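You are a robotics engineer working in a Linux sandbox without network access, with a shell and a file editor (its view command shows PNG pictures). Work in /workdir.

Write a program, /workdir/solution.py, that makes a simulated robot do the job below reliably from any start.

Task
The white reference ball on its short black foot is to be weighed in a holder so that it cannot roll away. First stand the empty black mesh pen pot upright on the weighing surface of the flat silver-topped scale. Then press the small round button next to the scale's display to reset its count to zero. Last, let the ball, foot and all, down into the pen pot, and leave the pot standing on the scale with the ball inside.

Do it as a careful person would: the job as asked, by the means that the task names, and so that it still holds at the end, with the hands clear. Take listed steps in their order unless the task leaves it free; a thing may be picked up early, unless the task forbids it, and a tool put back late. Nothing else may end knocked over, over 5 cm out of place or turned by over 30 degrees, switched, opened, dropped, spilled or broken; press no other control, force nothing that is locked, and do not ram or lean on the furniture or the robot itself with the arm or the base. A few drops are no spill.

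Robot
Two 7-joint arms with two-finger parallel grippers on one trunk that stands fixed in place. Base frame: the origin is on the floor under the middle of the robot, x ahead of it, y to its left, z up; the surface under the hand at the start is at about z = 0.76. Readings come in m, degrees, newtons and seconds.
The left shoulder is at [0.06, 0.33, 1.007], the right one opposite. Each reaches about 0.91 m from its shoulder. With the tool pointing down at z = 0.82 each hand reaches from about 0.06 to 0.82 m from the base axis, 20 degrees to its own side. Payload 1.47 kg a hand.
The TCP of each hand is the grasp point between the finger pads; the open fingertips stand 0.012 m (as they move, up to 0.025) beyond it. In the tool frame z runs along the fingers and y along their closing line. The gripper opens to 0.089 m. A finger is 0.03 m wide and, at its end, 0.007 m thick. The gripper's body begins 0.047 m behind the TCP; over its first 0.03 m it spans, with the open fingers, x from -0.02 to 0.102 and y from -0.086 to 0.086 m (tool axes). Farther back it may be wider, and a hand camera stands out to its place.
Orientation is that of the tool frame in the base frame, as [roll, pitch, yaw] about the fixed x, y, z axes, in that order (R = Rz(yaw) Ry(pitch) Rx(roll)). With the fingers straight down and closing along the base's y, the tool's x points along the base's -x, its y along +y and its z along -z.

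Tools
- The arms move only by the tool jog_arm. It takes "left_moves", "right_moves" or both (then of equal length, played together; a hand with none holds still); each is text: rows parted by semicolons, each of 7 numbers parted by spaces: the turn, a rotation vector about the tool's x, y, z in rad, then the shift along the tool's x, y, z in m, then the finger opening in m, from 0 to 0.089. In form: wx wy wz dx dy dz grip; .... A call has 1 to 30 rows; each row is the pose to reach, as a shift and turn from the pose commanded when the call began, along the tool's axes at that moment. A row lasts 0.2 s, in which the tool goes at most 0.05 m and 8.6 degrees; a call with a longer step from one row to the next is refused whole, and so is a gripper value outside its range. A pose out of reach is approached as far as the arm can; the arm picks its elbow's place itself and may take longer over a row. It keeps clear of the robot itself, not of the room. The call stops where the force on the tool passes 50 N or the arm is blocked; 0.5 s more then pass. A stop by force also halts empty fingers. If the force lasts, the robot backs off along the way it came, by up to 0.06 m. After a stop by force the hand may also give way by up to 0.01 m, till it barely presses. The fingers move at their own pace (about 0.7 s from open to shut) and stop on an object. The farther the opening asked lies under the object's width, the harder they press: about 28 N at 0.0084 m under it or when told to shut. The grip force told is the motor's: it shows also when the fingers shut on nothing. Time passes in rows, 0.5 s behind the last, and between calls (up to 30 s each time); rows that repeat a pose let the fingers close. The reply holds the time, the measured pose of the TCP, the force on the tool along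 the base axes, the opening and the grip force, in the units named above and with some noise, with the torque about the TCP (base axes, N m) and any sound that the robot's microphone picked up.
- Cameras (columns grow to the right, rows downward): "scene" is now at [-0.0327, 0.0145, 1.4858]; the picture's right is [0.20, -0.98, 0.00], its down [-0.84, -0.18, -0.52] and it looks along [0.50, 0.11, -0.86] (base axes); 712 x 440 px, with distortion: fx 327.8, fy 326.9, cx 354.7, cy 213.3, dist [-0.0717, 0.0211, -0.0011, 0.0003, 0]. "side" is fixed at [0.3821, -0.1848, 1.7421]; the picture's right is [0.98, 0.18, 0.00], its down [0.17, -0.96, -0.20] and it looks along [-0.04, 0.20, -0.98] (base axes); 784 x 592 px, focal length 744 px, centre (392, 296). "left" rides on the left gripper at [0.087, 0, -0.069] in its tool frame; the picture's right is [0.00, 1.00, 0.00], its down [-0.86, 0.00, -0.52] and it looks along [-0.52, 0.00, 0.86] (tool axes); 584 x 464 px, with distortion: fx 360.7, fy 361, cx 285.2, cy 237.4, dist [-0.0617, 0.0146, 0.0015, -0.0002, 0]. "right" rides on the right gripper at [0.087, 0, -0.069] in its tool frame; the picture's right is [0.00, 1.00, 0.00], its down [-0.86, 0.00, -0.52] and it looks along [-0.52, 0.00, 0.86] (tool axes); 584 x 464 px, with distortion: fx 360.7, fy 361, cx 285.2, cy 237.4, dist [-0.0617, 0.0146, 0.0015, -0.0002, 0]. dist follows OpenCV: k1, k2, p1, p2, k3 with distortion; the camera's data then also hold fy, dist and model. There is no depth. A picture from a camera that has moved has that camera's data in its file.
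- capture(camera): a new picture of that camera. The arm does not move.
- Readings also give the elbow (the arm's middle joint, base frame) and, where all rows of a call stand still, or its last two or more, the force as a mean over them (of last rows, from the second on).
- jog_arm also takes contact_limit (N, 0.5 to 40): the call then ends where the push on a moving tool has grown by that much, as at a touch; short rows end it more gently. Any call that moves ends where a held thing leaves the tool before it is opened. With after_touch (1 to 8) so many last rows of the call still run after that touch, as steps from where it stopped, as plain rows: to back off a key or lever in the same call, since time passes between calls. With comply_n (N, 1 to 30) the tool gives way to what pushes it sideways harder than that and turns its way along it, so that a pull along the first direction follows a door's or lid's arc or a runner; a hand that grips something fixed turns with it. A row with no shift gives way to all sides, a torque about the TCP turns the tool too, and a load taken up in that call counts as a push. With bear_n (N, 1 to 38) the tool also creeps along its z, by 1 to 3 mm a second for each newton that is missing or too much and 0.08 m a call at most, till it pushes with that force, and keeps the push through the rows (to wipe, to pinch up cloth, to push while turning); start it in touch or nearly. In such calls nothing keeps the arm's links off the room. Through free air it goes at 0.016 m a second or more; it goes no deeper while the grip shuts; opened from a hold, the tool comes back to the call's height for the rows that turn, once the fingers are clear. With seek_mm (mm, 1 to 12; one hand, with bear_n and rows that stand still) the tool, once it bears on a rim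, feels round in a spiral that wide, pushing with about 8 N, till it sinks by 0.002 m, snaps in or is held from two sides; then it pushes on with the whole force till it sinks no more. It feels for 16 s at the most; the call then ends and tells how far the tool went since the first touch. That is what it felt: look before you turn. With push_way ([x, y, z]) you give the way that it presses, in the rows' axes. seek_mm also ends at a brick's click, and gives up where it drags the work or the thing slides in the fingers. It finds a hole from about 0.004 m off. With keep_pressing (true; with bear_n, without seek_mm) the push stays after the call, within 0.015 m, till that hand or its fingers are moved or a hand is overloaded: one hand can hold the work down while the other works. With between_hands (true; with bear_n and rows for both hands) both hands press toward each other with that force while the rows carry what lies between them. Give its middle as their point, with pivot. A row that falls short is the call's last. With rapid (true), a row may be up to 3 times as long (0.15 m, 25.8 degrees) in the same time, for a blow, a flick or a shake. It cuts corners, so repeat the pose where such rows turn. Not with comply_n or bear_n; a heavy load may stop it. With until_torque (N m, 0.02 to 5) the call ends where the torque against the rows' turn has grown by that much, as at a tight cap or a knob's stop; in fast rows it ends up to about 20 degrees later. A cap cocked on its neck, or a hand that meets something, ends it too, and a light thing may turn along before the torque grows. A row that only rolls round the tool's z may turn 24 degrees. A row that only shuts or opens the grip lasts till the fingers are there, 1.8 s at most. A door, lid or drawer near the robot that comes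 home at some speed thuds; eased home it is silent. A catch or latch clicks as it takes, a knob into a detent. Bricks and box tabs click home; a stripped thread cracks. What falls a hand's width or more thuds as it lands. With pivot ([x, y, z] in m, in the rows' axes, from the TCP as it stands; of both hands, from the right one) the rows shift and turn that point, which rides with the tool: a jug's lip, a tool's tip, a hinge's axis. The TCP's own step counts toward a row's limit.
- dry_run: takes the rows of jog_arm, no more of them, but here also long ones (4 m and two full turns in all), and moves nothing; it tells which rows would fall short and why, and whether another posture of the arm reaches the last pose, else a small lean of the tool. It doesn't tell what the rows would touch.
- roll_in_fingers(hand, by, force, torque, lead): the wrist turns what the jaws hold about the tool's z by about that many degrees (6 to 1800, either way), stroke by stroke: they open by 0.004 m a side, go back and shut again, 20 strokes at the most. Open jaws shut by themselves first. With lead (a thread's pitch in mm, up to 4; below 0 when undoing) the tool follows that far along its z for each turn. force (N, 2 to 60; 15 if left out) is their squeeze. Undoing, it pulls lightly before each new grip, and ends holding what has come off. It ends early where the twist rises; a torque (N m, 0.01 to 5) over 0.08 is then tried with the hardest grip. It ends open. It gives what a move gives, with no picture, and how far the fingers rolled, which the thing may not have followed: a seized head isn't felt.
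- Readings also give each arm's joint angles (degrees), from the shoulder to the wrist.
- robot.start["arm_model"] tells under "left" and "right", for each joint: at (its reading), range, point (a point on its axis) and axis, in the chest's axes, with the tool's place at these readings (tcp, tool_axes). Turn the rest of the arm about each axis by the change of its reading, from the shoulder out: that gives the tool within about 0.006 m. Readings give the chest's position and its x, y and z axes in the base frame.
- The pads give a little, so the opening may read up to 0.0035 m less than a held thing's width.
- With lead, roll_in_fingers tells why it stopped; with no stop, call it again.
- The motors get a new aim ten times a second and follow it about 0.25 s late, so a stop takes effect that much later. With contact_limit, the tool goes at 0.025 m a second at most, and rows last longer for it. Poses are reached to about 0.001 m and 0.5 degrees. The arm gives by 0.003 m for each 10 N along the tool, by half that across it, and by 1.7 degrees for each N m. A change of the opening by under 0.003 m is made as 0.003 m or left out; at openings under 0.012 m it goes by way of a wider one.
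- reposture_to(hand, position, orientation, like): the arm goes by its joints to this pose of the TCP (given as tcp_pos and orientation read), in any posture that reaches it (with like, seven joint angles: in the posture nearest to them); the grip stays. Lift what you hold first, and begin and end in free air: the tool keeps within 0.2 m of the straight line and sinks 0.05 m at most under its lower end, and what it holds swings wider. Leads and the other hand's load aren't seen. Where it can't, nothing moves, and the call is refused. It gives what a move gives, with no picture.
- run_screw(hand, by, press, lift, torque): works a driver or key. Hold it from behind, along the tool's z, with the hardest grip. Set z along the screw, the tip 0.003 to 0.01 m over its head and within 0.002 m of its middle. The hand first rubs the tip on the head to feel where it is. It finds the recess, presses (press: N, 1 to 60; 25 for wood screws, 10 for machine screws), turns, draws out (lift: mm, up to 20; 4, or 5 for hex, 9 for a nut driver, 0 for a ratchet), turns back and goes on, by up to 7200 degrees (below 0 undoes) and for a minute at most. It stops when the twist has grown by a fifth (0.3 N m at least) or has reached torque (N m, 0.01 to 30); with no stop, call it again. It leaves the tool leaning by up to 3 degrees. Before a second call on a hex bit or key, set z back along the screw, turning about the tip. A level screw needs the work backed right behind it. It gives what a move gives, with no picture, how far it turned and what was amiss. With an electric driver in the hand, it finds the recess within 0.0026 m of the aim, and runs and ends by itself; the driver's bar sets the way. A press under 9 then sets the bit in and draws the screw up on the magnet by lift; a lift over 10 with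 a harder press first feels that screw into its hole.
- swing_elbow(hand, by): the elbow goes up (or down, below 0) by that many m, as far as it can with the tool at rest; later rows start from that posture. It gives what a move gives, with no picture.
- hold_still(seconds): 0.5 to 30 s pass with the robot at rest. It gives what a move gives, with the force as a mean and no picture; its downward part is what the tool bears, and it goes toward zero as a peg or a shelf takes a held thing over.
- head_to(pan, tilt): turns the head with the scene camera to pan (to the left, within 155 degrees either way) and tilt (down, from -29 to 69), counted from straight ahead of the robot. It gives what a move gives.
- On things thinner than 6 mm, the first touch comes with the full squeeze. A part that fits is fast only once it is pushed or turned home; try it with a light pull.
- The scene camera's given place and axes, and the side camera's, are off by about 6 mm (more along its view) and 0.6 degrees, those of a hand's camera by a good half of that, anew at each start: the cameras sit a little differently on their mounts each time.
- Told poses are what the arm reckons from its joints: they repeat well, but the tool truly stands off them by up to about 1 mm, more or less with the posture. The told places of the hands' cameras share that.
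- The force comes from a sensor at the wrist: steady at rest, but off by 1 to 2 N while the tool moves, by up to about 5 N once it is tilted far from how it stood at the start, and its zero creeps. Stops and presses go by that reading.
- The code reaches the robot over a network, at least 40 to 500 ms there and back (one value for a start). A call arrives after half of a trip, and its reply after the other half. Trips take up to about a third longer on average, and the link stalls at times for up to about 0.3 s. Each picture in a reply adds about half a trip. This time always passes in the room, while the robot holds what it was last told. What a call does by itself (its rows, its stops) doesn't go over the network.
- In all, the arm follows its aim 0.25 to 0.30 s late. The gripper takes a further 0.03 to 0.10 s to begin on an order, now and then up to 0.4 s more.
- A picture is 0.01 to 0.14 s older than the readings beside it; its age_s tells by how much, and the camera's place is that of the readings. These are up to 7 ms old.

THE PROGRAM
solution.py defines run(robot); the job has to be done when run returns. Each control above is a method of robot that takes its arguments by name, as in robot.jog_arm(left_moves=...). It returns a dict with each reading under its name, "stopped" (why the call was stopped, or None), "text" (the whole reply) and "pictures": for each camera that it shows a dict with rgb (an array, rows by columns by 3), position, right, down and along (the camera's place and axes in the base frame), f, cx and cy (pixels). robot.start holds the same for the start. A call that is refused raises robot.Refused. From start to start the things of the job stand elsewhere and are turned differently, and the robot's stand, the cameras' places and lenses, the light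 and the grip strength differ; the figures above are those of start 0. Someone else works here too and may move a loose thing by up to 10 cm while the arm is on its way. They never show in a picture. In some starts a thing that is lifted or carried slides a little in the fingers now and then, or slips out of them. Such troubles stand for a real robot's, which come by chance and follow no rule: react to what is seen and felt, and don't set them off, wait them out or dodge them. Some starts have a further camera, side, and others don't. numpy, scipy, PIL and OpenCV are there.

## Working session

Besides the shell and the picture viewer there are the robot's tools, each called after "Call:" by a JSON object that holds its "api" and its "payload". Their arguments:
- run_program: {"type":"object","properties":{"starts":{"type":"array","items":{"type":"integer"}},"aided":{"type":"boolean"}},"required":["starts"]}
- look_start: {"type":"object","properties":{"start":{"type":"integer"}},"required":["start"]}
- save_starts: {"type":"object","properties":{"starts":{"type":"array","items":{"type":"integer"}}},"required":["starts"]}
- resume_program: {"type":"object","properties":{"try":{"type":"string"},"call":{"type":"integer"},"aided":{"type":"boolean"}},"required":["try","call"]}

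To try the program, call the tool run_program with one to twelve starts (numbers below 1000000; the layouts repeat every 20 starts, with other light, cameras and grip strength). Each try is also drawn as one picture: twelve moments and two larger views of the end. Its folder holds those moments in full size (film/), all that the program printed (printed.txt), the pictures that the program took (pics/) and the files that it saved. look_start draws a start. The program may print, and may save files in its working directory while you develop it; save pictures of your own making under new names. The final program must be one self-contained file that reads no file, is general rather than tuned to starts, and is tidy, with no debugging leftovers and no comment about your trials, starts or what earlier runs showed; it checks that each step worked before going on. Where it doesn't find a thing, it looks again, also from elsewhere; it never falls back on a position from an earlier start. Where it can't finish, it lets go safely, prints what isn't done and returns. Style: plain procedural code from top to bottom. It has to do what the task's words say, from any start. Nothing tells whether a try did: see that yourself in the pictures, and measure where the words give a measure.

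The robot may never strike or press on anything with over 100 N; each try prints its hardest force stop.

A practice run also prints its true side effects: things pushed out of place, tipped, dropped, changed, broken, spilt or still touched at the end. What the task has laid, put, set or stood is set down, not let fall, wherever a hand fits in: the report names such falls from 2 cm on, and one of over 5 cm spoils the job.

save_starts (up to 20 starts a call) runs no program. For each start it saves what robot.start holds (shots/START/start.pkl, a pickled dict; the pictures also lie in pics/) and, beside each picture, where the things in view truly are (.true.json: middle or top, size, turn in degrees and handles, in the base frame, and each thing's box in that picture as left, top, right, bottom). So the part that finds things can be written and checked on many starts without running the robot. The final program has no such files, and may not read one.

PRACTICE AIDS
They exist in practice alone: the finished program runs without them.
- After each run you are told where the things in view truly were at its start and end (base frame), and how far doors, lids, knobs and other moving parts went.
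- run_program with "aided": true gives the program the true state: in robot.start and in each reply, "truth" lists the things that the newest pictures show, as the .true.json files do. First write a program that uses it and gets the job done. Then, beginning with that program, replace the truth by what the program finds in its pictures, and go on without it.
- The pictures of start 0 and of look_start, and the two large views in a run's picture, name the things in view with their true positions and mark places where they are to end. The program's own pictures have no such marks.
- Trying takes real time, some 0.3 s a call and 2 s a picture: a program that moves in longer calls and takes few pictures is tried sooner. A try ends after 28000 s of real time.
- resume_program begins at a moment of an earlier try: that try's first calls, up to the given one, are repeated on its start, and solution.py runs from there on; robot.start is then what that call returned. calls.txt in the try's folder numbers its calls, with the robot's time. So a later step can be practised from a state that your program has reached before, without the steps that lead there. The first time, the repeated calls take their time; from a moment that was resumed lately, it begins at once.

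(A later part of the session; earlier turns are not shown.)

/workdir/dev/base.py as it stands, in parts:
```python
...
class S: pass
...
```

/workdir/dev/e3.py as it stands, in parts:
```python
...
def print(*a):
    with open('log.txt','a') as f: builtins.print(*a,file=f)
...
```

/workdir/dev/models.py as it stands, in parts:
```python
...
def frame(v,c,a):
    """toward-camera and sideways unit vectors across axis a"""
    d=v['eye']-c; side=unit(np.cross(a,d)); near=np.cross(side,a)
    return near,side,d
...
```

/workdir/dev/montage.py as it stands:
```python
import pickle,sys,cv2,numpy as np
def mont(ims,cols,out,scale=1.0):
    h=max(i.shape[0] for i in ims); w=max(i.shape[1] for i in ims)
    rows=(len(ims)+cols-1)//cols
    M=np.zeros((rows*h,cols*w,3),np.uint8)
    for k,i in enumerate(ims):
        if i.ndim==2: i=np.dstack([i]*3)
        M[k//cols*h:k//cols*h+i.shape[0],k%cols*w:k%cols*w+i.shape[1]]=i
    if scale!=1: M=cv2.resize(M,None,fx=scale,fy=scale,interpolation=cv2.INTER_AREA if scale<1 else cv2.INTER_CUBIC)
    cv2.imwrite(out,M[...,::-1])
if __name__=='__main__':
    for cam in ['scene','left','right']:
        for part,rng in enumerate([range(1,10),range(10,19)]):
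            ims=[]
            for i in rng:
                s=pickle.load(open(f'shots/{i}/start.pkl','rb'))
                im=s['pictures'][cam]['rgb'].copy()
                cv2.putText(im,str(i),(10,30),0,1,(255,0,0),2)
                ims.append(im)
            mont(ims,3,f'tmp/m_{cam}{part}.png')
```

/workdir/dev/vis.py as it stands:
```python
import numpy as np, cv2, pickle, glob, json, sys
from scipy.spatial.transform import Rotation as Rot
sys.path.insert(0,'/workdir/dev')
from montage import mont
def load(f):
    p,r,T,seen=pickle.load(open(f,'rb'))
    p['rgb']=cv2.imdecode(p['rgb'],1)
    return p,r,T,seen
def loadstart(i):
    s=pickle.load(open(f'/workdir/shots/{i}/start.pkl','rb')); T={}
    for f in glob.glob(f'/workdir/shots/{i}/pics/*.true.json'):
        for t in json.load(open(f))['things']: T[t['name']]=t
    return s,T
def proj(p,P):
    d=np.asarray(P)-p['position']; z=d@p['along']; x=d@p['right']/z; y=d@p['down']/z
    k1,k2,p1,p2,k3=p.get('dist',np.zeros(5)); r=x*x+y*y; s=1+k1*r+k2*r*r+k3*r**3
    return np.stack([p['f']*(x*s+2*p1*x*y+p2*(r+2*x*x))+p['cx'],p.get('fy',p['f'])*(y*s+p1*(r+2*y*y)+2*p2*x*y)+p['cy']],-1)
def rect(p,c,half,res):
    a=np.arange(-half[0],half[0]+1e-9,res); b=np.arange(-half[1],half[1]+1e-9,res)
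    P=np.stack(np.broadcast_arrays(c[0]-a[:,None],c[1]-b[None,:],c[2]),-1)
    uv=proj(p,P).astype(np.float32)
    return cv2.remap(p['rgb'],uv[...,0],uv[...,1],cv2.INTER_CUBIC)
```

```bash
cd /workdir/dev; cat > p0_head.py <<'E'
"""Stand the pen pot on the scale, zero the scale, and let the reference ball down into the pot.

Things are found by laying their known outlines over the edges in the pictures.
The pose of the pot is its bottom's middle and its axis, that of the ball is the
ball's middle and the way from foot to ball, that of the scale is its top's middle
and the way from its display to its far end: six numbers each, in the base frame.
"""
import cv2
import numpy as np
from scipy.spatial.transform import Rotation

UP = np.array([0.0, 0.0, 1.0])
RANDOM = np.random.default_rng(0)

# Sizes in metres. Places on the scale are (away from the user, to the left, up).
TABLE = 0.76
SCALE_HALF = np.array([0.110, 0.085])
SCALE_HEIGHT = 0.018
PAN = (0.018, 0.0, 0.0)
BUTTON = (-0.086, -0.055, 0.003)
DISPLAY = (-0.0868, 0.0, 0.0005)
POT_RADIUS = 0.040
POT_HEIGHT = 0.098
BALL_RADIUS = 0.015
BALL_HEIGHT = 0.0445
FOOT_RADIUS = 0.0165
OPEN = 0.089
E
cat > p1_vision.py <<'E'


# ---------------------------------------------------------------- geometry

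def unit(vectors):
    return vectors / np.maximum(np.linalg.norm(vectors, axis=-1, keepdims=True), 1e-9)


def dot(a, b):
    return (a * b).sum(-1, keepdims=True)


def angle_between(a, b):
    return float(np.degrees(np.arccos(np.clip(unit(a) @ unit(b), -1, 1))))


def direction(tilt, heading):
    """The unit vector that leans from the vertical by tilt toward heading (degrees)."""
    tilt, heading = np.radians([tilt, heading])
    return np.array([np.sin(tilt) * np.cos(heading), np.sin(tilt) * np.sin(heading), np.cos(tilt)])


def on_scale(scale, place):
    """The point in the base frame of a place on the scale."""
    ahead = unit(scale[..., 3:])
    return scale[..., :3] + place[0] * ahead + place[1] * np.cross(UP, ahead) + place[2] * UP


def outside_scale(scale, points):
    """How far points lie outside the scale's footprint; below 0 within it."""
    ahead = unit(scale[3:])
    beyond = np.abs((points - scale[:3]) @ np.array([ahead, np.cross(UP, ahead)]).T) - SCALE_HALF
    return np.linalg.norm(np.maximum(beyond, 0), axis=-1) + np.minimum(beyond.max(-1), 0)


# ---------------------------------------------------------------- pictures

def make_view(picture, shift=0.0):
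    """A picture with its camera's data, the camera's place corrected by shift."""
    return {"rgb": np.asarray(picture["rgb"], np.float32),
            "eye": np.array(picture["position"], float) + shift,
            "axes": np.array([picture["right"], picture["down"], picture["along"]], float),
            "focal": np.array([picture["f"], picture.get("fy", picture["f"])]),
            "middle": np.array([picture["cx"], picture["cy"]]),
            "dist": picture.get("dist", np.zeros(5)),
            "edges": {}}


def project(view, points):
    local = (points - view["eye"]) @ view["axes"].T
    depth = np.maximum(local[..., 2], 1e-3)
    x, y = local[..., 0] / depth, local[..., 1] / depth
    k1, k2, p1, p2, k3 = view["dist"]
    r = np.minimum(x * x + y * y, 2.5)
    stretch = 1 + r * (k1 + r * (k2 + r * k3))
    lens = np.stack([x * stretch + 2 * p1 * x * y + p2 * (r + 2 * x * x),
                     y * stretch + 2 * p2 * x * y + p1 * (r + 2 * y * y)], -1)
    return lens * view["focal"] + view["middle"]


def sample(image, pixels):
    return cv2.remap(image, np.clip(pixels, -9, 9999).astype(np.float32), None, cv2.INTER_LINEAR)


def edges(view, blur):
    """The gradient of the most telling colour channel, evened out so that faint edges count too."""
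    if blur not in view["edges"]:
        smooth = cv2.GaussianBlur(view["rgb"], (0, 0), blur)
        slope = np.stack([cv2.Sobel(smooth, -1, 1, 0), cv2.Sobel(smooth, -1, 0, 1)], -1) * (blur / 8)
        size = np.linalg.norm(slope, axis=-1, keepdims=True)
        best = size.argmax(2)[:, :, None]
        view["edges"][blur] = np.take_along_axis(slope / (size + 8), best, 2)[:, :, 0].astype(np.float32)
    return view["edges"][blur]


# ---------------------------------------------------------------- outlines
# An outline takes a view and many poses and gives curves as (points, a point on the
# inner side, shade, seen). The shade is 1 where the inner side is the darker one,
# -1 where it is the brighter one and 0 where it may be either.

def arc(middle, first, second, radius, start, end, pieces):
    angles = np.radians(np.linspace(start, end, pieces + 1))[None, :, None]
    return middle[:, None] + radius * (np.cos(angles) * first[:, None] + np.sin(angles) * second[:, None])


def line(start, end, pieces):
    return np.linspace(start, end, pieces + 1, axis=1)


def facing(view, point, axis):
    """Unit vectors across an axis, toward the camera and sideways, and whether it looks from above."""
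    side = unit(np.cross(axis, view["eye"] - point) + 1e-9)
    return np.cross(side, axis), side, dot(view["eye"] - point, axis) > 0


def finger_outline(view, shifts):
    """The open fingers in the tool frame, as seen by a camera that sits off its place by shifts."""
    borders = [((-0.014, 0, -0.018), (-0.014, 0, 0.008), 12), ((-0.010, 0, 0.0115), (0.010, 0, 0.0115), 8),
               ((0.015, 0.003, 0.0117), (0.015, 0.0065, 0.0117), 4),
               ((0.015, 0.0075, 0.010), (0.015, 0.0075, -0.001), 6),
               ((0.015, 0.0086, -0.006), (0.015, 0.0086, -0.020), 8)]
    curves = []
    for mirror in (np.array([1, 1, 1]), np.array([1, -1, 1])):
        pad = np.array([0, view["opening"] / 2, 0]) * mirror - shifts
        curves += [(line(pad + start * mirror, pad + end * mirror, pieces),
                    pad + (0.005, 0.002, -0.005) * mirror, 1, 1) for start, end, pieces in borders]
    return curves


def scale_outline(view, poses):
    middle, ahead = poses[:, :3], unit(poses[:, 3:])
    left = np.cross(UP, ahead)
    length, width, corner = 0.1096, 0.084, 0.020
    display, button = on_scale(poses, DISPLAY), on_scale(poses, BUTTON)
    curves = [(arc(button, ahead, left, 0.0085, 0, 360, 10), button, 0, 1)]
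    for sign in (-1, 1):
        for centre, out, along, pieces, shade in (
                (middle, length * ahead, (width - corner) * left, 8, 0),
                (middle, width * left, (length - corner) * ahead, 10, 0),
                (display, 0.012 * ahead, 0.028 * left, 7, -1),
                (display, 0.030 * left, 0.010 * ahead, 5, -1)):
            curves.append((line(centre + sign * out - along, centre + sign * out + along, pieces), centre, shade, 1))
        for other in (-1, 1):
            pivot = on_scale(poses, (sign * (length - corner), other * (width - corner), 0))
            curves.append((arc(pivot, sign * ahead, other * left, corner, 0, 90, 3), middle, 0, 1))
    return curves


def pot_outline(view, poses):
    """The dark bands round the pot's foot and rim, and its two flanks."""
    bottom, axis = poses[:, :3], unit(poses[:, 3:])
    curves = []
    for low, high, pieces in ((0.002, 0.009, 9), (0.0905, 0.097, 12)):
        near, side, from_above = facing(view, bottom + high * axis, axis)
        nearer = bottom + axis * np.where(from_above, high, low)
        farther = bottom + axis * np.where(from_above, low, high)
        curves += [(arc(nearer, near, side, 0.039, 100, 260, pieces), nearer, 1, 1),
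                   (arc(farther, near, side, 0.0383, 105, 255, pieces), farther, -1, 1),
                   (arc(nearer, near, side, 0.040, -70, 70, pieces * 2 // 3), nearer, -1, 1),
                   (arc(farther, near, side, 0.041, -80, 80, pieces), farther, 1, 1)]
    inward = np.clip(POT_RADIUS / np.maximum(dot(view["eye"] - bottom, near), 1e-6), 0, 1)
    for sign in (-1, 1):
        flank = bottom + 0.0397 * (inward * near + sign * np.sqrt(1 - inward ** 2) * side)
        curves.append((line(flank + 0.01 * axis, flank + 0.088 * axis, 7), bottom + 0.05 * axis, 1, 1))
    return curves


def sphere_outline(view, poses):
    middle = poses[:, :3]
    ray = unit(middle - view["eye"])
    side = unit(np.cross(ray, view["axes"][1]))
    return [(arc(middle, side, np.cross(ray, side), BALL_RADIUS, 0, 360, 20), middle, -1, 1)]


def ball_outline(view, poses):
    """The ball, its foot and its stem, less what the ball hides of them."""
    middle, axis = poses[:, :3], unit(poses[:, 3:])
    sole = middle - BALL_HEIGHT * axis
    near, side, from_above = facing(view, sole, axis)
    foot = sole + 0.003 * axis
    parts = [(arc(sole + axis * np.where(from_above, 0.006, 0.001), near, side, FOOT_RADIUS, 90, 270, 10), foot),
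             (arc(sole + axis * np.where(from_above, 0.001, 0.006), near, side, FOOT_RADIUS, -90, 90, 10), foot)]
    for flank in (sole + 0.004 * side, sole - 0.004 * side):
        parts.append((line(flank + 0.008 * axis, flank + 0.029 * axis, 4), sole + 0.018 * axis))
    curves = sphere_outline(view, poses)
    to_ball = (middle - view["eye"])[:, None]
    for points, inner in parts:
        rays = unit((points[:, 1:] + points[:, :-1]) / 2 - view["eye"])
        passes_ball = dot(to_ball, to_ball) - dot(to_ball, rays) ** 2 > BALL_RADIUS ** 2
        curves.append((points, inner, 1, passes_ball[..., 0] | ~from_above))
    return curves


# ---------------------------------------------------------------- fitting

def support(views, outline, poses, blur):
    """For each pose, how well the pictures' edges bear out the outline: about 0 to 0.8."""
    total = np.zeros(len(poses))
    for view in views:
        for first in range(0, len(poses), 2000):
            pieces = []
            for points, inner, shade, seen in outline(view, poses[first:first + 2000]):
                pixels = project(view, points)
                middles = (pixels[:, 1:] + pixels[:, :-1]) / 2
                along = unit(np.diff(pixels, axis=1))
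                out = along[..., ::-1] * (1, -1)
                out *= np.sign(dot(middles - project(view, inner)[:, None], out))
                slope = sample(edges(view, blur), middles)
                across = dot(slope, out)[..., 0]
                pieces.append(seen * ((shade * across if shade else abs(across)) - abs(dot(slope, along)[..., 0])))
            total[first:first + 2000] += np.hstack(pieces).mean(1)
    return total / len(views)


def refine(views, outline, pose, spread, blurs=(3.0, 1.2)):
    """Climb from pose to the best fit nearby, trying poses about spread away; gives (support, pose)."""
    spread = np.array(spread, float)
    for blur in blurs:
        middle, scatter = pose, np.diag(spread ** 2)
        for _ in range(2 * np.count_nonzero(spread) + 2):
            tries = RANDOM.multivariate_normal(middle, scatter, 32 * np.count_nonzero(spread))
            tries[0] = pose
            supports = support(views, outline, tries, blur)
            elite = tries[np.argsort(-supports)[:len(tries) // 6]]
            scatter = 0.3 * scatter + 0.55 * (elite - middle).T @ (elite - middle) / len(elite)
            pose, middle = elite[0], elite.mean(0)
        spread = spread / 2.5
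    return supports.max(), pose


def grid(middle, reach, step, postures):
    """Poses on a grid round middle (x, y), in each of the postures (height, axis)."""
    x, y = np.meshgrid(*(m + np.arange(-r, r + step / 2, step) for m, r in zip(middle[:2], reach)))
    return np.vstack([np.c_[x.ravel(), y.ravel(), np.tile(np.r_[height, axis], (x.size, 1))]
                      for height, axis in postures])


def peaks(views, outline, poses, blur, count, apart):
    """The count best of the poses that lie at least apart from each other."""
    poses = poses[np.argsort(-support(views, outline, poses, blur))]
    best = []
    while len(poses) and len(best) < count:
        best.append(poses[0])
        poses = poses[np.linalg.norm((poses - poses[0]) * (1, 1, 1, 0.03, 0.03, 0.03), axis=1) > apart]
    return best


def best_fit(views, outline, poses, spread, blur=3.0, count=3):
    """The best of the fits that start from the most promising poses; gives (support, pose)."""
    fits = [refine(views, outline, pose, spread) for pose in peaks(views, outline, poses, blur, count, 0.015)]
    fit, pose = max(fits, key=lambda found: found[0])
    return fit, np.r_[pose[:3], unit(pose[3:])]


def camera_shift(picture, position, rotation, opening):
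    """How far a hand's camera sits off its told place (tool frame), from where it sees the open fingers."""
    view = make_view(picture)
    view.update(eye=rotation.inv().apply(view["eye"] - position), axes=rotation.inv().apply(view["axes"]),
                opening=opening)
    return max((refine([view], finger_outline, np.zeros(3), [0.005] * 3, (6.0, 3.0, 1.2)) for _ in range(3)),
               key=lambda found: found[0])
E
cat > h.py <<'E'
import sys,os,glob,pickle,time; sys.path.insert(0,'/workdir/dev')
exec(open('/workdir/dev/p0_head.py').read()+open('/workdir/dev/p1_vision.py').read())
from vis import load,loadstart,mont
np.set_printoptions(precision=3,suppress=True,linewidth=200)
def rot(r,h): return Rotation.from_euler('xyz',r[h+'_orientation'],degrees=True)
def calib(d,h):
    f=f'{d}/cal2_{h}.npy'
    if not os.path.exists(f):
        p,r,T,_=load(sorted(glob.glob(f'{d}/*survey_{h}.pkl'))[0]); s,x=camera_shift(p,np.array(r[h+'_tcp_pos']),rot(r,h),r[h+'_grip_width']); np.save(f,np.r_[x,s])
    return np.load(f)[:3]
def getview(f):
    p,r,T,seen=load(f); h=f[:-4].split('_')[-1]
    v=make_view(p,0 if h=='scene' else rot(r,h).apply(calib(os.path.dirname(f),h))); v['r']=r
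    return v,T
def truepose(T,kind):
    if kind=='scale': t=T['bench scale']; return np.r_[t['centre'][:2],0.778,direction(90,t['yaw']+90)]
    if kind=='pot': t=T['pen pot']; return np.r_[np.array(t['centre'])-[0,0,0.049],0,0,1]
    t=T['reference sphere']; return np.r_[np.array(t['centre'])+[0,0,0.015],0,0,1]
OUT=dict(scale=scale_outline,pot=pot_outline,ball=ball_outline)
def draw(v,outline,P,z=1.0,im=None):
    if im is None: im=cv2.resize(v['rgb'].astype(np.uint8),None,fx=z,fy=z,interpolation=cv2.INTER_CUBIC)
    for l,c,s,seen in outline(v,np.array([P],float)):
        for u in project(v,l[0]): cv2.circle(im,(int((u[0]+.5)*z),int((u[1]+.5)*z)),1,(255,0,0) if s>0 else (0,200,0),-1)
    return im
DIRS=sorted(glob.glob('/workdir/runs/005_*'))+[f'/workdir/runs/004_start{i}' for i in(0,1,2,5)]
E
cat > acc2.py <<'E'
from h import *
print([np.load(f'{d}/cal2_{h}.npy')[3].round(2) for d in DIRS for h in('left','right') if calib(d,h) is not None][:6])
for kind,name in[('scale','survey_right'),('scale','survey_left'),('scale','btn95_right'),('scale','btn87_right'),('pot','pot96_right'),('pot','pot885_right'),('pot','potdown_right'),('pot','potheld_right'),('pot','potset_right'),('pot','btn95_right'),('pot','ballover_left'),('pot','end_left'),('ball','ball92_left'),('ball','ball85_left'),('ball','balldown_left'),('ball','ballheld_left'),('ball','end_left')]:
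  line_=f'{kind} {name}'
  for sp in ([0.004,0.004,0,0,0,0],[0.004,0.004,0.003,0.05,0.05,0]):
    if kind=='scale': sp=sp[:3]+[0,0.02,0]
    E=[];S=[]
    for d in DIRS:
        fs=sorted(glob.glob(f'{d}/*{name}.pkl'))
        if not fs: continue
        v,T=getview(fs[0 if 'survey' in name else -1])
        if kind=='pot' and T['pen pot']['tilt']>1 or kind=='ball' and T['reference sphere']['tilt']>1: continue
        P0=truepose(T,kind); s,x=refine([v],OUT[kind],P0+np.array([0.003,-0.003,0,0,0,0]),sp)
        E.append(np.r_[(x-P0)[:3]*1000,angle_between(x[3:],P0[3:])]);S.append(s)
    E=np.array(E); f=lambda a:' '.join('%.1f'%x for x in a)
    line_+=f' | mean {f(E.mean(0))} sd {f(E.std(0)[:3])} max {f(abs(E).max(0))} s {min(S):.2f} {np.mean(S):.2f}'
  print(line_)
E
time python3 acc2.py
```

```text
[np.float64(0.69), np.float64(0.73), np.float64(0.75), np.float64(0.77), np.float64(0.69), np.float64(0.67)]
scale survey_right | mean -0.1 -1.0 0.0 0.4 sd 2.3 2.1 0.0 max 4.4 4.5 0.0 1.1 s 0.47 0.59 | mean -0.7 -1.8 1.9 0.4 sd 2.5 3.0 5.4 max 5.1 5.2 10.9 0.7 s 0.49 0.60
scale survey_left | mean 0.7 0.4 0.0 0.4 sd 1.8 2.7 0.0 max 3.3 4.9 0.0 0.8 s 0.50 0.57 | mean 2.6 -2.6 -4.1 0.4 sd 2.3 3.4 5.3 max 5.6 7.1 11.6 1.1 s 0.53 0.60
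scale btn95_right | mean -0.3 0.5 0.0 0.3 sd 1.3 0.8 0.0 max 2.7 2.0 0.0 1.0 s 0.47 0.53 | mean 0.6 -0.0 -2.0 0.3 sd 1.1 1.2 0.8 max 3.3 2.7 3.1 0.9 s 0.49 0.56
scale btn87_right | mean -0.4 -0.4 0.0 0.2 sd 1.0 0.7 0.0 max 2.2 1.2 0.0 0.7 s 0.44 0.50 | mean -0.0 -0.3 -0.8 0.3 sd 0.6 0.7 0.8 max 1.3 1.5 1.9 0.5 s 0.46 0.52
pot pot96_right | mean -0.5 0.1 -0.0 0.0 sd 1.0 0.7 0.0 max 2.1 1.7 0.0 0.0 s 0.40 0.49 | mean -1.8 -0.4 2.0 1.0 sd 2.0 0.9 1.7 max 4.4 1.8 3.4 1.8 s 0.45 0.55
pot pot885_right | mean -0.6 0.3 -0.0 0.0 sd 0.8 0.5 0.0 max 2.1 1.2 0.0 0.0 s 0.32 0.44 | mean -1.9 -0.4 0.8 0.9 sd 1.1 0.8 0.9 max 3.9 1.8 2.3 1.6 s 0.36 0.48
pot potdown_right | mean -0.6 -0.3 -0.0 0.0 sd 1.9 0.6 0.0 max 3.7 1.3 0.0 0.0 s 0.06 0.12 | mean -2.5 -0.7 2.5 1.3 sd 1.6 0.7 0.9 max 5.3 1.7 3.8 3.5 s 0.15 0.19
pot potheld_right | mean -0.2 -0.1 -0.0 0.0 sd 1.3 0.6 0.0 max 2.6 1.4 0.0 0.0 s 0.05 0.15 | mean -0.8 -0.3 0.6 1.5 sd 1.9 0.6 1.9 max 4.0 1.3 3.5 3.1 s 0.11 0.20
pot potset_right | mean -0.8 -0.0 -0.0 0.0 sd 1.1 0.6 0.0 max 2.9 0.9 0.0 0.0 s 0.29 0.33 | mean 1.8 -0.2 -2.0 1.3 sd 2.1 0.8 1.6 max 4.9 1.3 4.2 2.1 s 0.35 0.39
pot btn95_right | mean -1.6 -0.0 -0.0 0.0 sd 1.4 0.8 0.0 max 3.8 1.5 0.0 0.0 s 0.38 0.42 | mean -2.6 -0.2 1.0 0.6 sd 1.2 1.1 0.7 max 4.5 2.3 2.5 1.3 s 0.42 0.46
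pot ballover_left | mean -0.4 -0.3 -0.0 0.0 sd 0.7 0.5 0.0 max 2.0 1.1 0.0 0.0 s 0.18 0.24 | mean 3.0 -0.4 -3.6 1.2 sd 2.3 0.8 2.7 max 5.4 2.1 6.7 1.8 s 0.28 0.32
pot end_left | mean -0.6 -0.3 -0.0 0.0 sd 0.6 0.7 0.0 max 1.8 1.8 0.0 0.0 s 0.32 0.37 | mean -0.2 -0.4 0.7 0.7 sd 2.6 0.7 2.5 max 5.8 1.7 5.5 2.2 s 0.29 0.39
ball ball92_left | mean -0.2 -0.1 0.0 0.0 sd 0.6 0.6 0.0 max 1.4 1.4 0.0 0.0 s 0.33 0.37 | mean 4.3 0.5 -5.1 7.0 sd 2.5 0.5 2.9 max 12.0 1.5 13.6 13.7 s 0.36 0.38
ball ball85_left | mean -0.1 -0.3 0.0 0.0 sd 0.4 0.4 0.0 max 1.0 1.1 0.0 0.0 s 0.30 0.35 | mean 1.8 0.3 -1.9 4.2 sd 0.5 0.4 0.8 max 2.6 1.1 2.9 8.1 s 0.30 0.34
ball balldown_left | mean 0.4 -0.3 0.0 0.0 sd 0.7 0.5 0.0 max 1.5 1.1 0.0 0.0 s 0.17 0.19 | mean -0.6 -2.3 -0.4 3.5 sd 0.5 0.4 0.7 max 1.9 3.2 1.1 6.9 s 0.26 0.32
ball ballheld_left | mean 0.1 -0.0 -0.0 0.0 sd 0.8 0.9 0.0 max 1.5 1.6 0.0 0.0 s 0.16 0.18 | mean -0.5 -2.0 -0.8 3.7 sd 0.5 1.6 0.9 max 1.3 3.4 1.9 5.3 s 0.31 0.35
ball end_left | mean -0.3 -0.1 0.0 0.0 sd 0.6 0.8 0.0 max 1.2 1.4 0.0 0.0 s 0.26 0.31 | mean 1.7 -0.0 -3.7 5.6 sd 1.2 0.8 2.6 max 4.0 1.5 10.3 21.5 s 0.33 0.35
real	1m34.779s
user	1m28.417s
sys	0m6.118s
```

```bash
cd /workdir && ls -la . dev runs | head -100 && cat dev/p0_head.py dev/p1_vision.py
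```

```text
.:
total 40
drwxr-xr-x  8 agent agent 4096 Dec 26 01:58 .
drwxr-xr-x 22 root  root  4096 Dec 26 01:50 ..
drwxr-xr-x  2 agent agent 4096 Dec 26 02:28 dev
drwxr-xr-x  2 agent agent 4096 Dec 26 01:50 pics
drwxr-xr-x 19 agent agent 4096 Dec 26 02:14 runs
drwxr-xr-x 22 agent agent 4096 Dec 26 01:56 shots
-rw-r--r--  1 agent agent 6734 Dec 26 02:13 solution.py
drwxr-xr-x  3 agent agent 4096 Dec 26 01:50 start0
drwxr-xr-x  2 agent agent 4096 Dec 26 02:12 tmp

dev:
total 100
drwxr-xr-x 2 agent agent  4096 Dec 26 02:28 .
drwxr-xr-x 8 agent agent  4096 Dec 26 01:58 ..
-rw-r--r-- 1 agent agent  1151 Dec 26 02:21 acc.py
-rw-r--r-- 1 agent agent  1325 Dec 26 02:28 acc2.py
-rw-r--r-- 1 agent agent  1715 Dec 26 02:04 base.py
-rw-r--r-- 1 agent agent  2059 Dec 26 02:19 core0.py
-rw-r--r-- 1 agent agent  2571 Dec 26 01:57 e1.py
-rw-r--r-- 1 agent agent  4535 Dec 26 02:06 e2.py
-rw-r--r-- 1 agent agent  5019 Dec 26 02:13 e3.py
-rw-r--r-- 1 agent agent  1933 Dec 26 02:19 fingers.py
-rw-r--r-- 1 agent agent  1577 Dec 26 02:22 fitdims.py
-rw-r--r-- 1 agent agent  1557 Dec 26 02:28 h.py
-rw-r--r-- 1 agent agent  4400 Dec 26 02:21 models.py
-rw-r--r-- 1 agent agent   940 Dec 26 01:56 montage.py
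-rw-r--r-- 1 agent agent   314 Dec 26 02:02 mp.py
-rw-r--r-- 1 agent agent   727 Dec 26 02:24 ov.py
-rw-r--r-- 1 agent agent   927 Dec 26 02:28 p0_head.py
-rw-r--r-- 1 agent agent 11647 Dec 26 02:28 p1_vision.py
-rw-r--r-- 1 agent agent  1736 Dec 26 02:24 scan.py
-rw-r--r-- 1 agent agent  1091 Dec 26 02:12 vis.py

runs:
total 76
drwxr-xr-x 19 agent agent 4096 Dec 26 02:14 .
drwxr-xr-x  8 agent agent 4096 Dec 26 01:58 ..
drwxr-xr-x  4 agent agent 4096 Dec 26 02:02 002_start0
drwxr-xr-x  4 agent agent 4096 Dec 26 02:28 004_start0
drwxr-xr-x  4 agent agent 4096 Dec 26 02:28 004_start1
drwxr-xr-x  4 agent agent 4096 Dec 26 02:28 004_start2
drwxr-xr-x  4 agent agent 4096 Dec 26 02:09 004_start3
drwxr-xr-x  4 agent agent 4096 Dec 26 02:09 004_start4
drwxr-xr-x  4 agent agent 4096 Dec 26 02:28 004_start5
drwxr-xr-x  4 agent agent 4096 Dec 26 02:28 005_start10
drwxr-xr-x  4 agent agent 4096 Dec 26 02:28 005_start11
drwxr-xr-x  4 agent agent 4096 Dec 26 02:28 005_start12
drwxr-xr-x  4 agent agent 4096 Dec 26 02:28 005_start13
drwxr-xr-x  4 agent agent 4096 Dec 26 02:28 005_start3
drwxr-xr-x  4 agent agent 4096 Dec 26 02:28 005_start4
drwxr-xr-x  4 agent agent 4096 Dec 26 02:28 005_start6
drwxr-xr-x  4 agent agent 4096 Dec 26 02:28 005_start7
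drwxr-xr-x  4 agent agent 4096 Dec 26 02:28 005_start8
drwxr-xr-x  4 agent agent 4096 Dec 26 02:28 005_start9
"""Stand the pen pot on the scale, zero the scale, and let the reference ball down into the pot.

Things are found by laying their known outlines over the edges in the pictures.
The pose of the pot is its bottom's middle and its axis, that of the ball is the
ball's middle and the way from foot to ball, that of the scale is its top's middle
and the way from its display to its far end: six numbers each, in the base frame.
"""
import cv2
import numpy as np
from scipy.spatial.transform import Rotation

UP = np.array([0.0, 0.0, 1.0])
RANDOM = np.random.default_rng(0)

# Sizes in metres. Places on the scale are (away from the user, to the left, up).
TABLE = 0.76
SCALE_HALF = np.array([0.110, 0.085])
SCALE_HEIGHT = 0.018
PAN = (0.018, 0.0, 0.0)
BUTTON = (-0.086, -0.055, 0.003)
DISPLAY = (-0.0868, 0.0, 0.0005)
POT_RADIUS = 0.040
POT_HEIGHT = 0.098
BALL_RADIUS = 0.015
BALL_HEIGHT = 0.0445
FOOT_RADIUS = 0.0165
OPEN = 0.089


# ---------------------------------------------------------------- geometry

def unit(vectors):
    return vectors / np.maximum(np.linalg.norm(vectors, axis=-1, keepdims=True), 1e-9)


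def dot(a, b):
    return (a * b).sum(-1, keepdims=True)


def angle_between(a, b):
    return float(np.degrees(np.arccos(np.clip(unit(a) @ unit(b), -1, 1))))


def direction(tilt, heading):
    """The unit vector that leans from the vertical by tilt toward heading (degrees)."""
    tilt, heading = np.radians([tilt, heading])
    return np.array([np.sin(tilt) * np.cos(heading), np.sin(tilt) * np.sin(heading), np.cos(tilt)])


def on_scale(scale, place):
    """The point in the base frame of a place on the scale."""
    ahead = unit(scale[..., 3:])
    return scale[..., :3] + place[0] * ahead + place[1] * np.cross(UP, ahead) + place[2] * UP


def outside_scale(scale, points):
    """How far points lie outside the scale's footprint; below 0 within it."""
    ahead = unit(scale[3:])
    beyond = np.abs((points - scale[:3]) @ np.array([ahead, np.cross(UP, ahead)]).T) - SCALE_HALF
    return np.linalg.norm(np.maximum(beyond, 0), axis=-1) + np.minimum(beyond.max(-1), 0)


# ---------------------------------------------------------------- pictures

def make_view(picture, shift=0.0):
    """A picture with its camera's data, the camera's place corrected by shift."""
    return {"rgb": np.asarray(picture["rgb"], np.float32),
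            "eye": np.array(picture["position"], float) + shift,
            "axes": np.array([picture["right"], picture["down"], picture["along"]], float),
            "focal": np.array([picture["f"], picture.get("fy", picture["f"])]),
            "middle": np.array([picture["cx"], picture["cy"]]),
            "dist": picture.get("dist", np.zeros(5)),
            "edges": {}}


def project(view, points):
    local = (points - view["eye"]) @ view["axes"].T
    depth = np.maximum(local[..., 2], 1e-3)
    x, y = local[..., 0] / depth, local[..., 1] / depth
    k1, k2, p1, p2, k3 = view["dist"]
    r = np.minimum(x * x + y * y, 2.5)
    stretch = 1 + r * (k1 + r * (k2 + r * k3))
    lens = np.stack([x * stretch + 2 * p1 * x * y + p2 * (r + 2 * x * x),
                     y * stretch + 2 * p2 * x * y + p1 * (r + 2 * y * y)], -1)
    return lens * view["focal"] + view["middle"]


def sample(image, pixels):
    return cv2.remap(image, np.clip(pixels, -9, 9999).astype(np.float32), None, cv2.INTER_LINEAR)


def edges(view, blur):
    """The gradient of the most telling colour channel, evened out so that faint edges count too."""
    if blur not in view["edges"]:
        smooth = cv2.GaussianBlur(view["rgb"], (0, 0), blur)
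        slope = np.stack([cv2.Sobel(smooth, -1, 1, 0), cv2.Sobel(smooth, -1, 0, 1)], -1) * (blur / 8)
        size = np.linalg.norm(slope, axis=-1, keepdims=True)
        best = size.argmax(2)[:, :, None]
        view["edges"][blur] = np.take_along_axis(slope / (size + 8), best, 2)[:, :, 0].astype(np.float32)
    return view["edges"][blur]


# ---------------------------------------------------------------- outlines
# An outline takes a view and many poses and gives curves as (points, a point on the
# inner side, shade, seen). The shade is 1 where the inner side is the darker one,
# -1 where it is the brighter one and 0 where it may be either.

def arc(middle, first, second, radius, start, end, pieces):
    angles = np.radians(np.linspace(start, end, pieces + 1))[None, :, None]
    return middle[:, None] + radius * (np.cos(angles) * first[:, None] + np.sin(angles) * second[:, None])


def line(start, end, pieces):
    return np.linspace(start, end, pieces + 1, axis=1)


def facing(view, point, axis):
    """Unit vectors across an axis, toward the camera and sideways, and whether it looks from above."""
    side = unit(np.cross(axis, view["eye"] - point) + 1e-9)
    return np.cross(side, axis), side, dot(view["eye"] - point, axis) > 0


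def finger_outline(view, shifts):
    """The open fingers in the tool frame, as seen by a camera that sits off its place by shifts."""
    borders = [((-0.014, 0, -0.018), (-0.014, 0, 0.008), 12), ((-0.010, 0, 0.0115), (0.010, 0, 0.0115), 8),
               ((0.015, 0.003, 0.0117), (0.015, 0.0065, 0.0117), 4),
               ((0.015, 0.0075, 0.010), (0.015, 0.0075, -0.001), 6),
               ((0.015, 0.0086, -0.006), (0.015, 0.0086, -0.020), 8)]
    curves = []
    for mirror in (np.array([1, 1, 1]), np.array([1, -1, 1])):
        pad = np.array([0, view["opening"] / 2, 0]) * mirror - shifts
        curves += [(line(pad + start * mirror, pad + end * mirror, pieces),
                    pad + (0.005, 0.002, -0.005) * mirror, 1, 1) for start, end, pieces in borders]
    return curves


def scale_outline(view, poses):
    middle, ahead = poses[:, :3], unit(poses[:, 3:])
    left = np.cross(UP, ahead)
    length, width, corner = 0.1096, 0.084, 0.020
    display, button = on_scale(poses, DISPLAY), on_scale(poses, BUTTON)
    curves = [(arc(button, ahead, left, 0.0085, 0, 360, 10), button, 0, 1)]
    for sign in (-1, 1):
        for centre, out, along, pieces, shade in (
                (middle, length * ahead, (width - corner) * left, 8, 0),
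                (middle, width * left, (length - corner) * ahead, 10, 0),
                (display, 0.012 * ahead, 0.028 * left, 7, -1),
                (display, 0.030 * left, 0.010 * ahead, 5, -1)):
            curves.append((line(centre + sign * out - along, centre + sign * out + along, pieces), centre, shade, 1))
        for other in (-1, 1):
            pivot = on_scale(poses, (sign * (length - corner), other * (width - corner), 0))
            curves.append((arc(pivot, sign * ahead, other * left, corner, 0, 90, 3), middle, 0, 1))
    return curves


def pot_outline(view, poses):
    """The dark bands round the pot's foot and rim, and its two flanks."""
    bottom, axis = poses[:, :3], unit(poses[:, 3:])
    curves = []
    for low, high, pieces in ((0.002, 0.009, 9), (0.0905, 0.097, 12)):
        near, side, from_above = facing(view, bottom + high * axis, axis)
        nearer = bottom + axis * np.where(from_above, high, low)
        farther = bottom + axis * np.where(from_above, low, high)
        curves += [(arc(nearer, near, side, 0.039, 100, 260, pieces), nearer, 1, 1),
                   (arc(farther, near, side, 0.0383, 105, 255, pieces), farther, -1, 1),
                   (arc(nearer, near, side, 0.040, -70, 70, pieces * 2 // 3), nearer, -1, 1),
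                   (arc(farther, near, side, 0.041, -80, 80, pieces), farther, 1, 1)]
    inward = np.clip(POT_RADIUS / np.maximum(dot(view["eye"] - bottom, near), 1e-6), 0, 1)
    for sign in (-1, 1):
        flank = bottom + 0.0397 * (inward * near + sign * np.sqrt(1 - inward ** 2) * side)
        curves.append((line(flank + 0.01 * axis, flank + 0.088 * axis, 7), bottom + 0.05 * axis, 1, 1))
    return curves


def sphere_outline(view, poses):
    middle = poses[:, :3]
    ray = unit(middle - view["eye"])
    side = unit(np.cross(ray, view["axes"][1]))
    return [(arc(middle, side, np.cross(ray, side), BALL_RADIUS, 0, 360, 20), middle, -1, 1)]


def ball_outline(view, poses):
    """The ball, its foot and its stem, less what the ball hides of them."""
    middle, axis = poses[:, :3], unit(poses[:, 3:])
    sole = middle - BALL_HEIGHT * axis
    near, side, from_above = facing(view, sole, axis)
    foot = sole + 0.003 * axis
    parts = [(arc(sole + axis * np.where(from_above, 0.006, 0.001), near, side, FOOT_RADIUS, 90, 270, 10), foot),
             (arc(sole + axis * np.where(from_above, 0.001, 0.006), near, side, FOOT_RADIUS, -90, 90, 10), foot)]
    for flank in (sole + 0.004 * side, sole - 0.004 * side):
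        parts.append((line(flank + 0.008 * axis, flank + 0.029 * axis, 4), sole + 0.018 * axis))
    curves = sphere_outline(view, poses)
    to_ball = (middle - view["eye"])[:, None]
    for points, inner in parts:
        rays = unit((points[:, 1:] + points[:, :-1]) / 2 - view["eye"])
        passes_ball = dot(to_ball, to_ball) - dot(to_ball, rays) ** 2 > BALL_RADIUS ** 2
        curves.append((points, inner, 1, passes_ball[..., 0] | ~from_above))
    return curves


# ---------------------------------------------------------------- fitting

def support(views, outline, poses, blur):
    """For each pose, how well the pictures' edges bear out the outline: about 0 to 0.8."""
    total = np.zeros(len(poses))
    for view in views:
        for first in range(0, len(poses), 2000):
            pieces = []
            for points, inner, shade, seen in outline(view, poses[first:first + 2000]):
                pixels = project(view, points)
                middles = (pixels[:, 1:] + pixels[:, :-1]) / 2
                along = unit(np.diff(pixels, axis=1))
                out = along[..., ::-1] * (1, -1)
                out *= np.sign(dot(middles - project(view, inner)[:, None], out))
                slope = sample(edges(view, blur), middles)
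                across = dot(slope, out)[..., 0]
                pieces.append(seen * ((shade * across if shade else abs(across)) - abs(dot(slope, along)[..., 0])))
            total[first:first + 2000] += np.hstack(pieces).mean(1)
    return total / len(views)


def refine(views, outline, pose, spread, blurs=(3.0, 1.2)):
    """Climb from pose to the best fit nearby, trying poses about spread away; gives (support, pose)."""
    spread = np.array(spread, float)
    for blur in blurs:
        middle, scatter = pose, np.diag(spread ** 2)
        for _ in range(2 * np.count_nonzero(spread) + 2):
            tries = RANDOM.multivariate_normal(middle, scatter, 32 * np.count_nonzero(spread))
            tries[0] = pose
            supports = support(views, outline, tries, blur)
            elite = tries[np.argsort(-supports)[:len(tries) // 6]]
            scatter = 0.3 * scatter + 0.55 * (elite - middle).T @ (elite - middle) / len(elite)
            pose, middle = elite[0], elite.mean(0)
        spread = spread / 2.5
    return supports.max(), pose


def grid(middle, reach, step, postures):
    """Poses on a grid round middle (x, y), in each of the postures (height, axis)."""
    x, y = np.meshgrid(*(m + np.arange(-r, r + step / 2, step) for m, r in zip(middle[:2], reach)))
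    return np.vstack([np.c_[x.ravel(), y.ravel(), np.tile(np.r_[height, axis], (x.size, 1))]
                      for height, axis in postures])


def peaks(views, outline, poses, blur, count, apart):
    """The count best of the poses that lie at least apart from each other."""
    poses = poses[np.argsort(-support(views, outline, poses, blur))]
    best = []
    while len(poses) and len(best) < count:
        best.append(poses[0])
        poses = poses[np.linalg.norm((poses - poses[0]) * (1, 1, 1, 0.03, 0.03, 0.03), axis=1) > apart]
    return best


def best_fit(views, outline, poses, spread, blur=3.0, count=3):
    """The best of the fits that start from the most promising poses; gives (support, pose)."""
    fits = [refine(views, outline, pose, spread) for pose in peaks(views, outline, poses, blur, count, 0.015)]
    fit, pose = max(fits, key=lambda found: found[0])
    return fit, np.r_[pose[:3], unit(pose[3:])]


def camera_shift(picture, position, rotation, opening):
    """How far a hand's camera sits off its told place (tool frame), from where it sees the open fingers."""
    view = make_view(picture)
    view.update(eye=rotation.inv().apply(view["eye"] - position), axes=rotation.inv().apply(view["axes"]),
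                opening=opening)
    return max((refine([view], finger_outline, np.zeros(3), [0.005] * 3, (6.0, 3.0, 1.2)) for _ in range(3)),
               key=lambda found: found[0])
```

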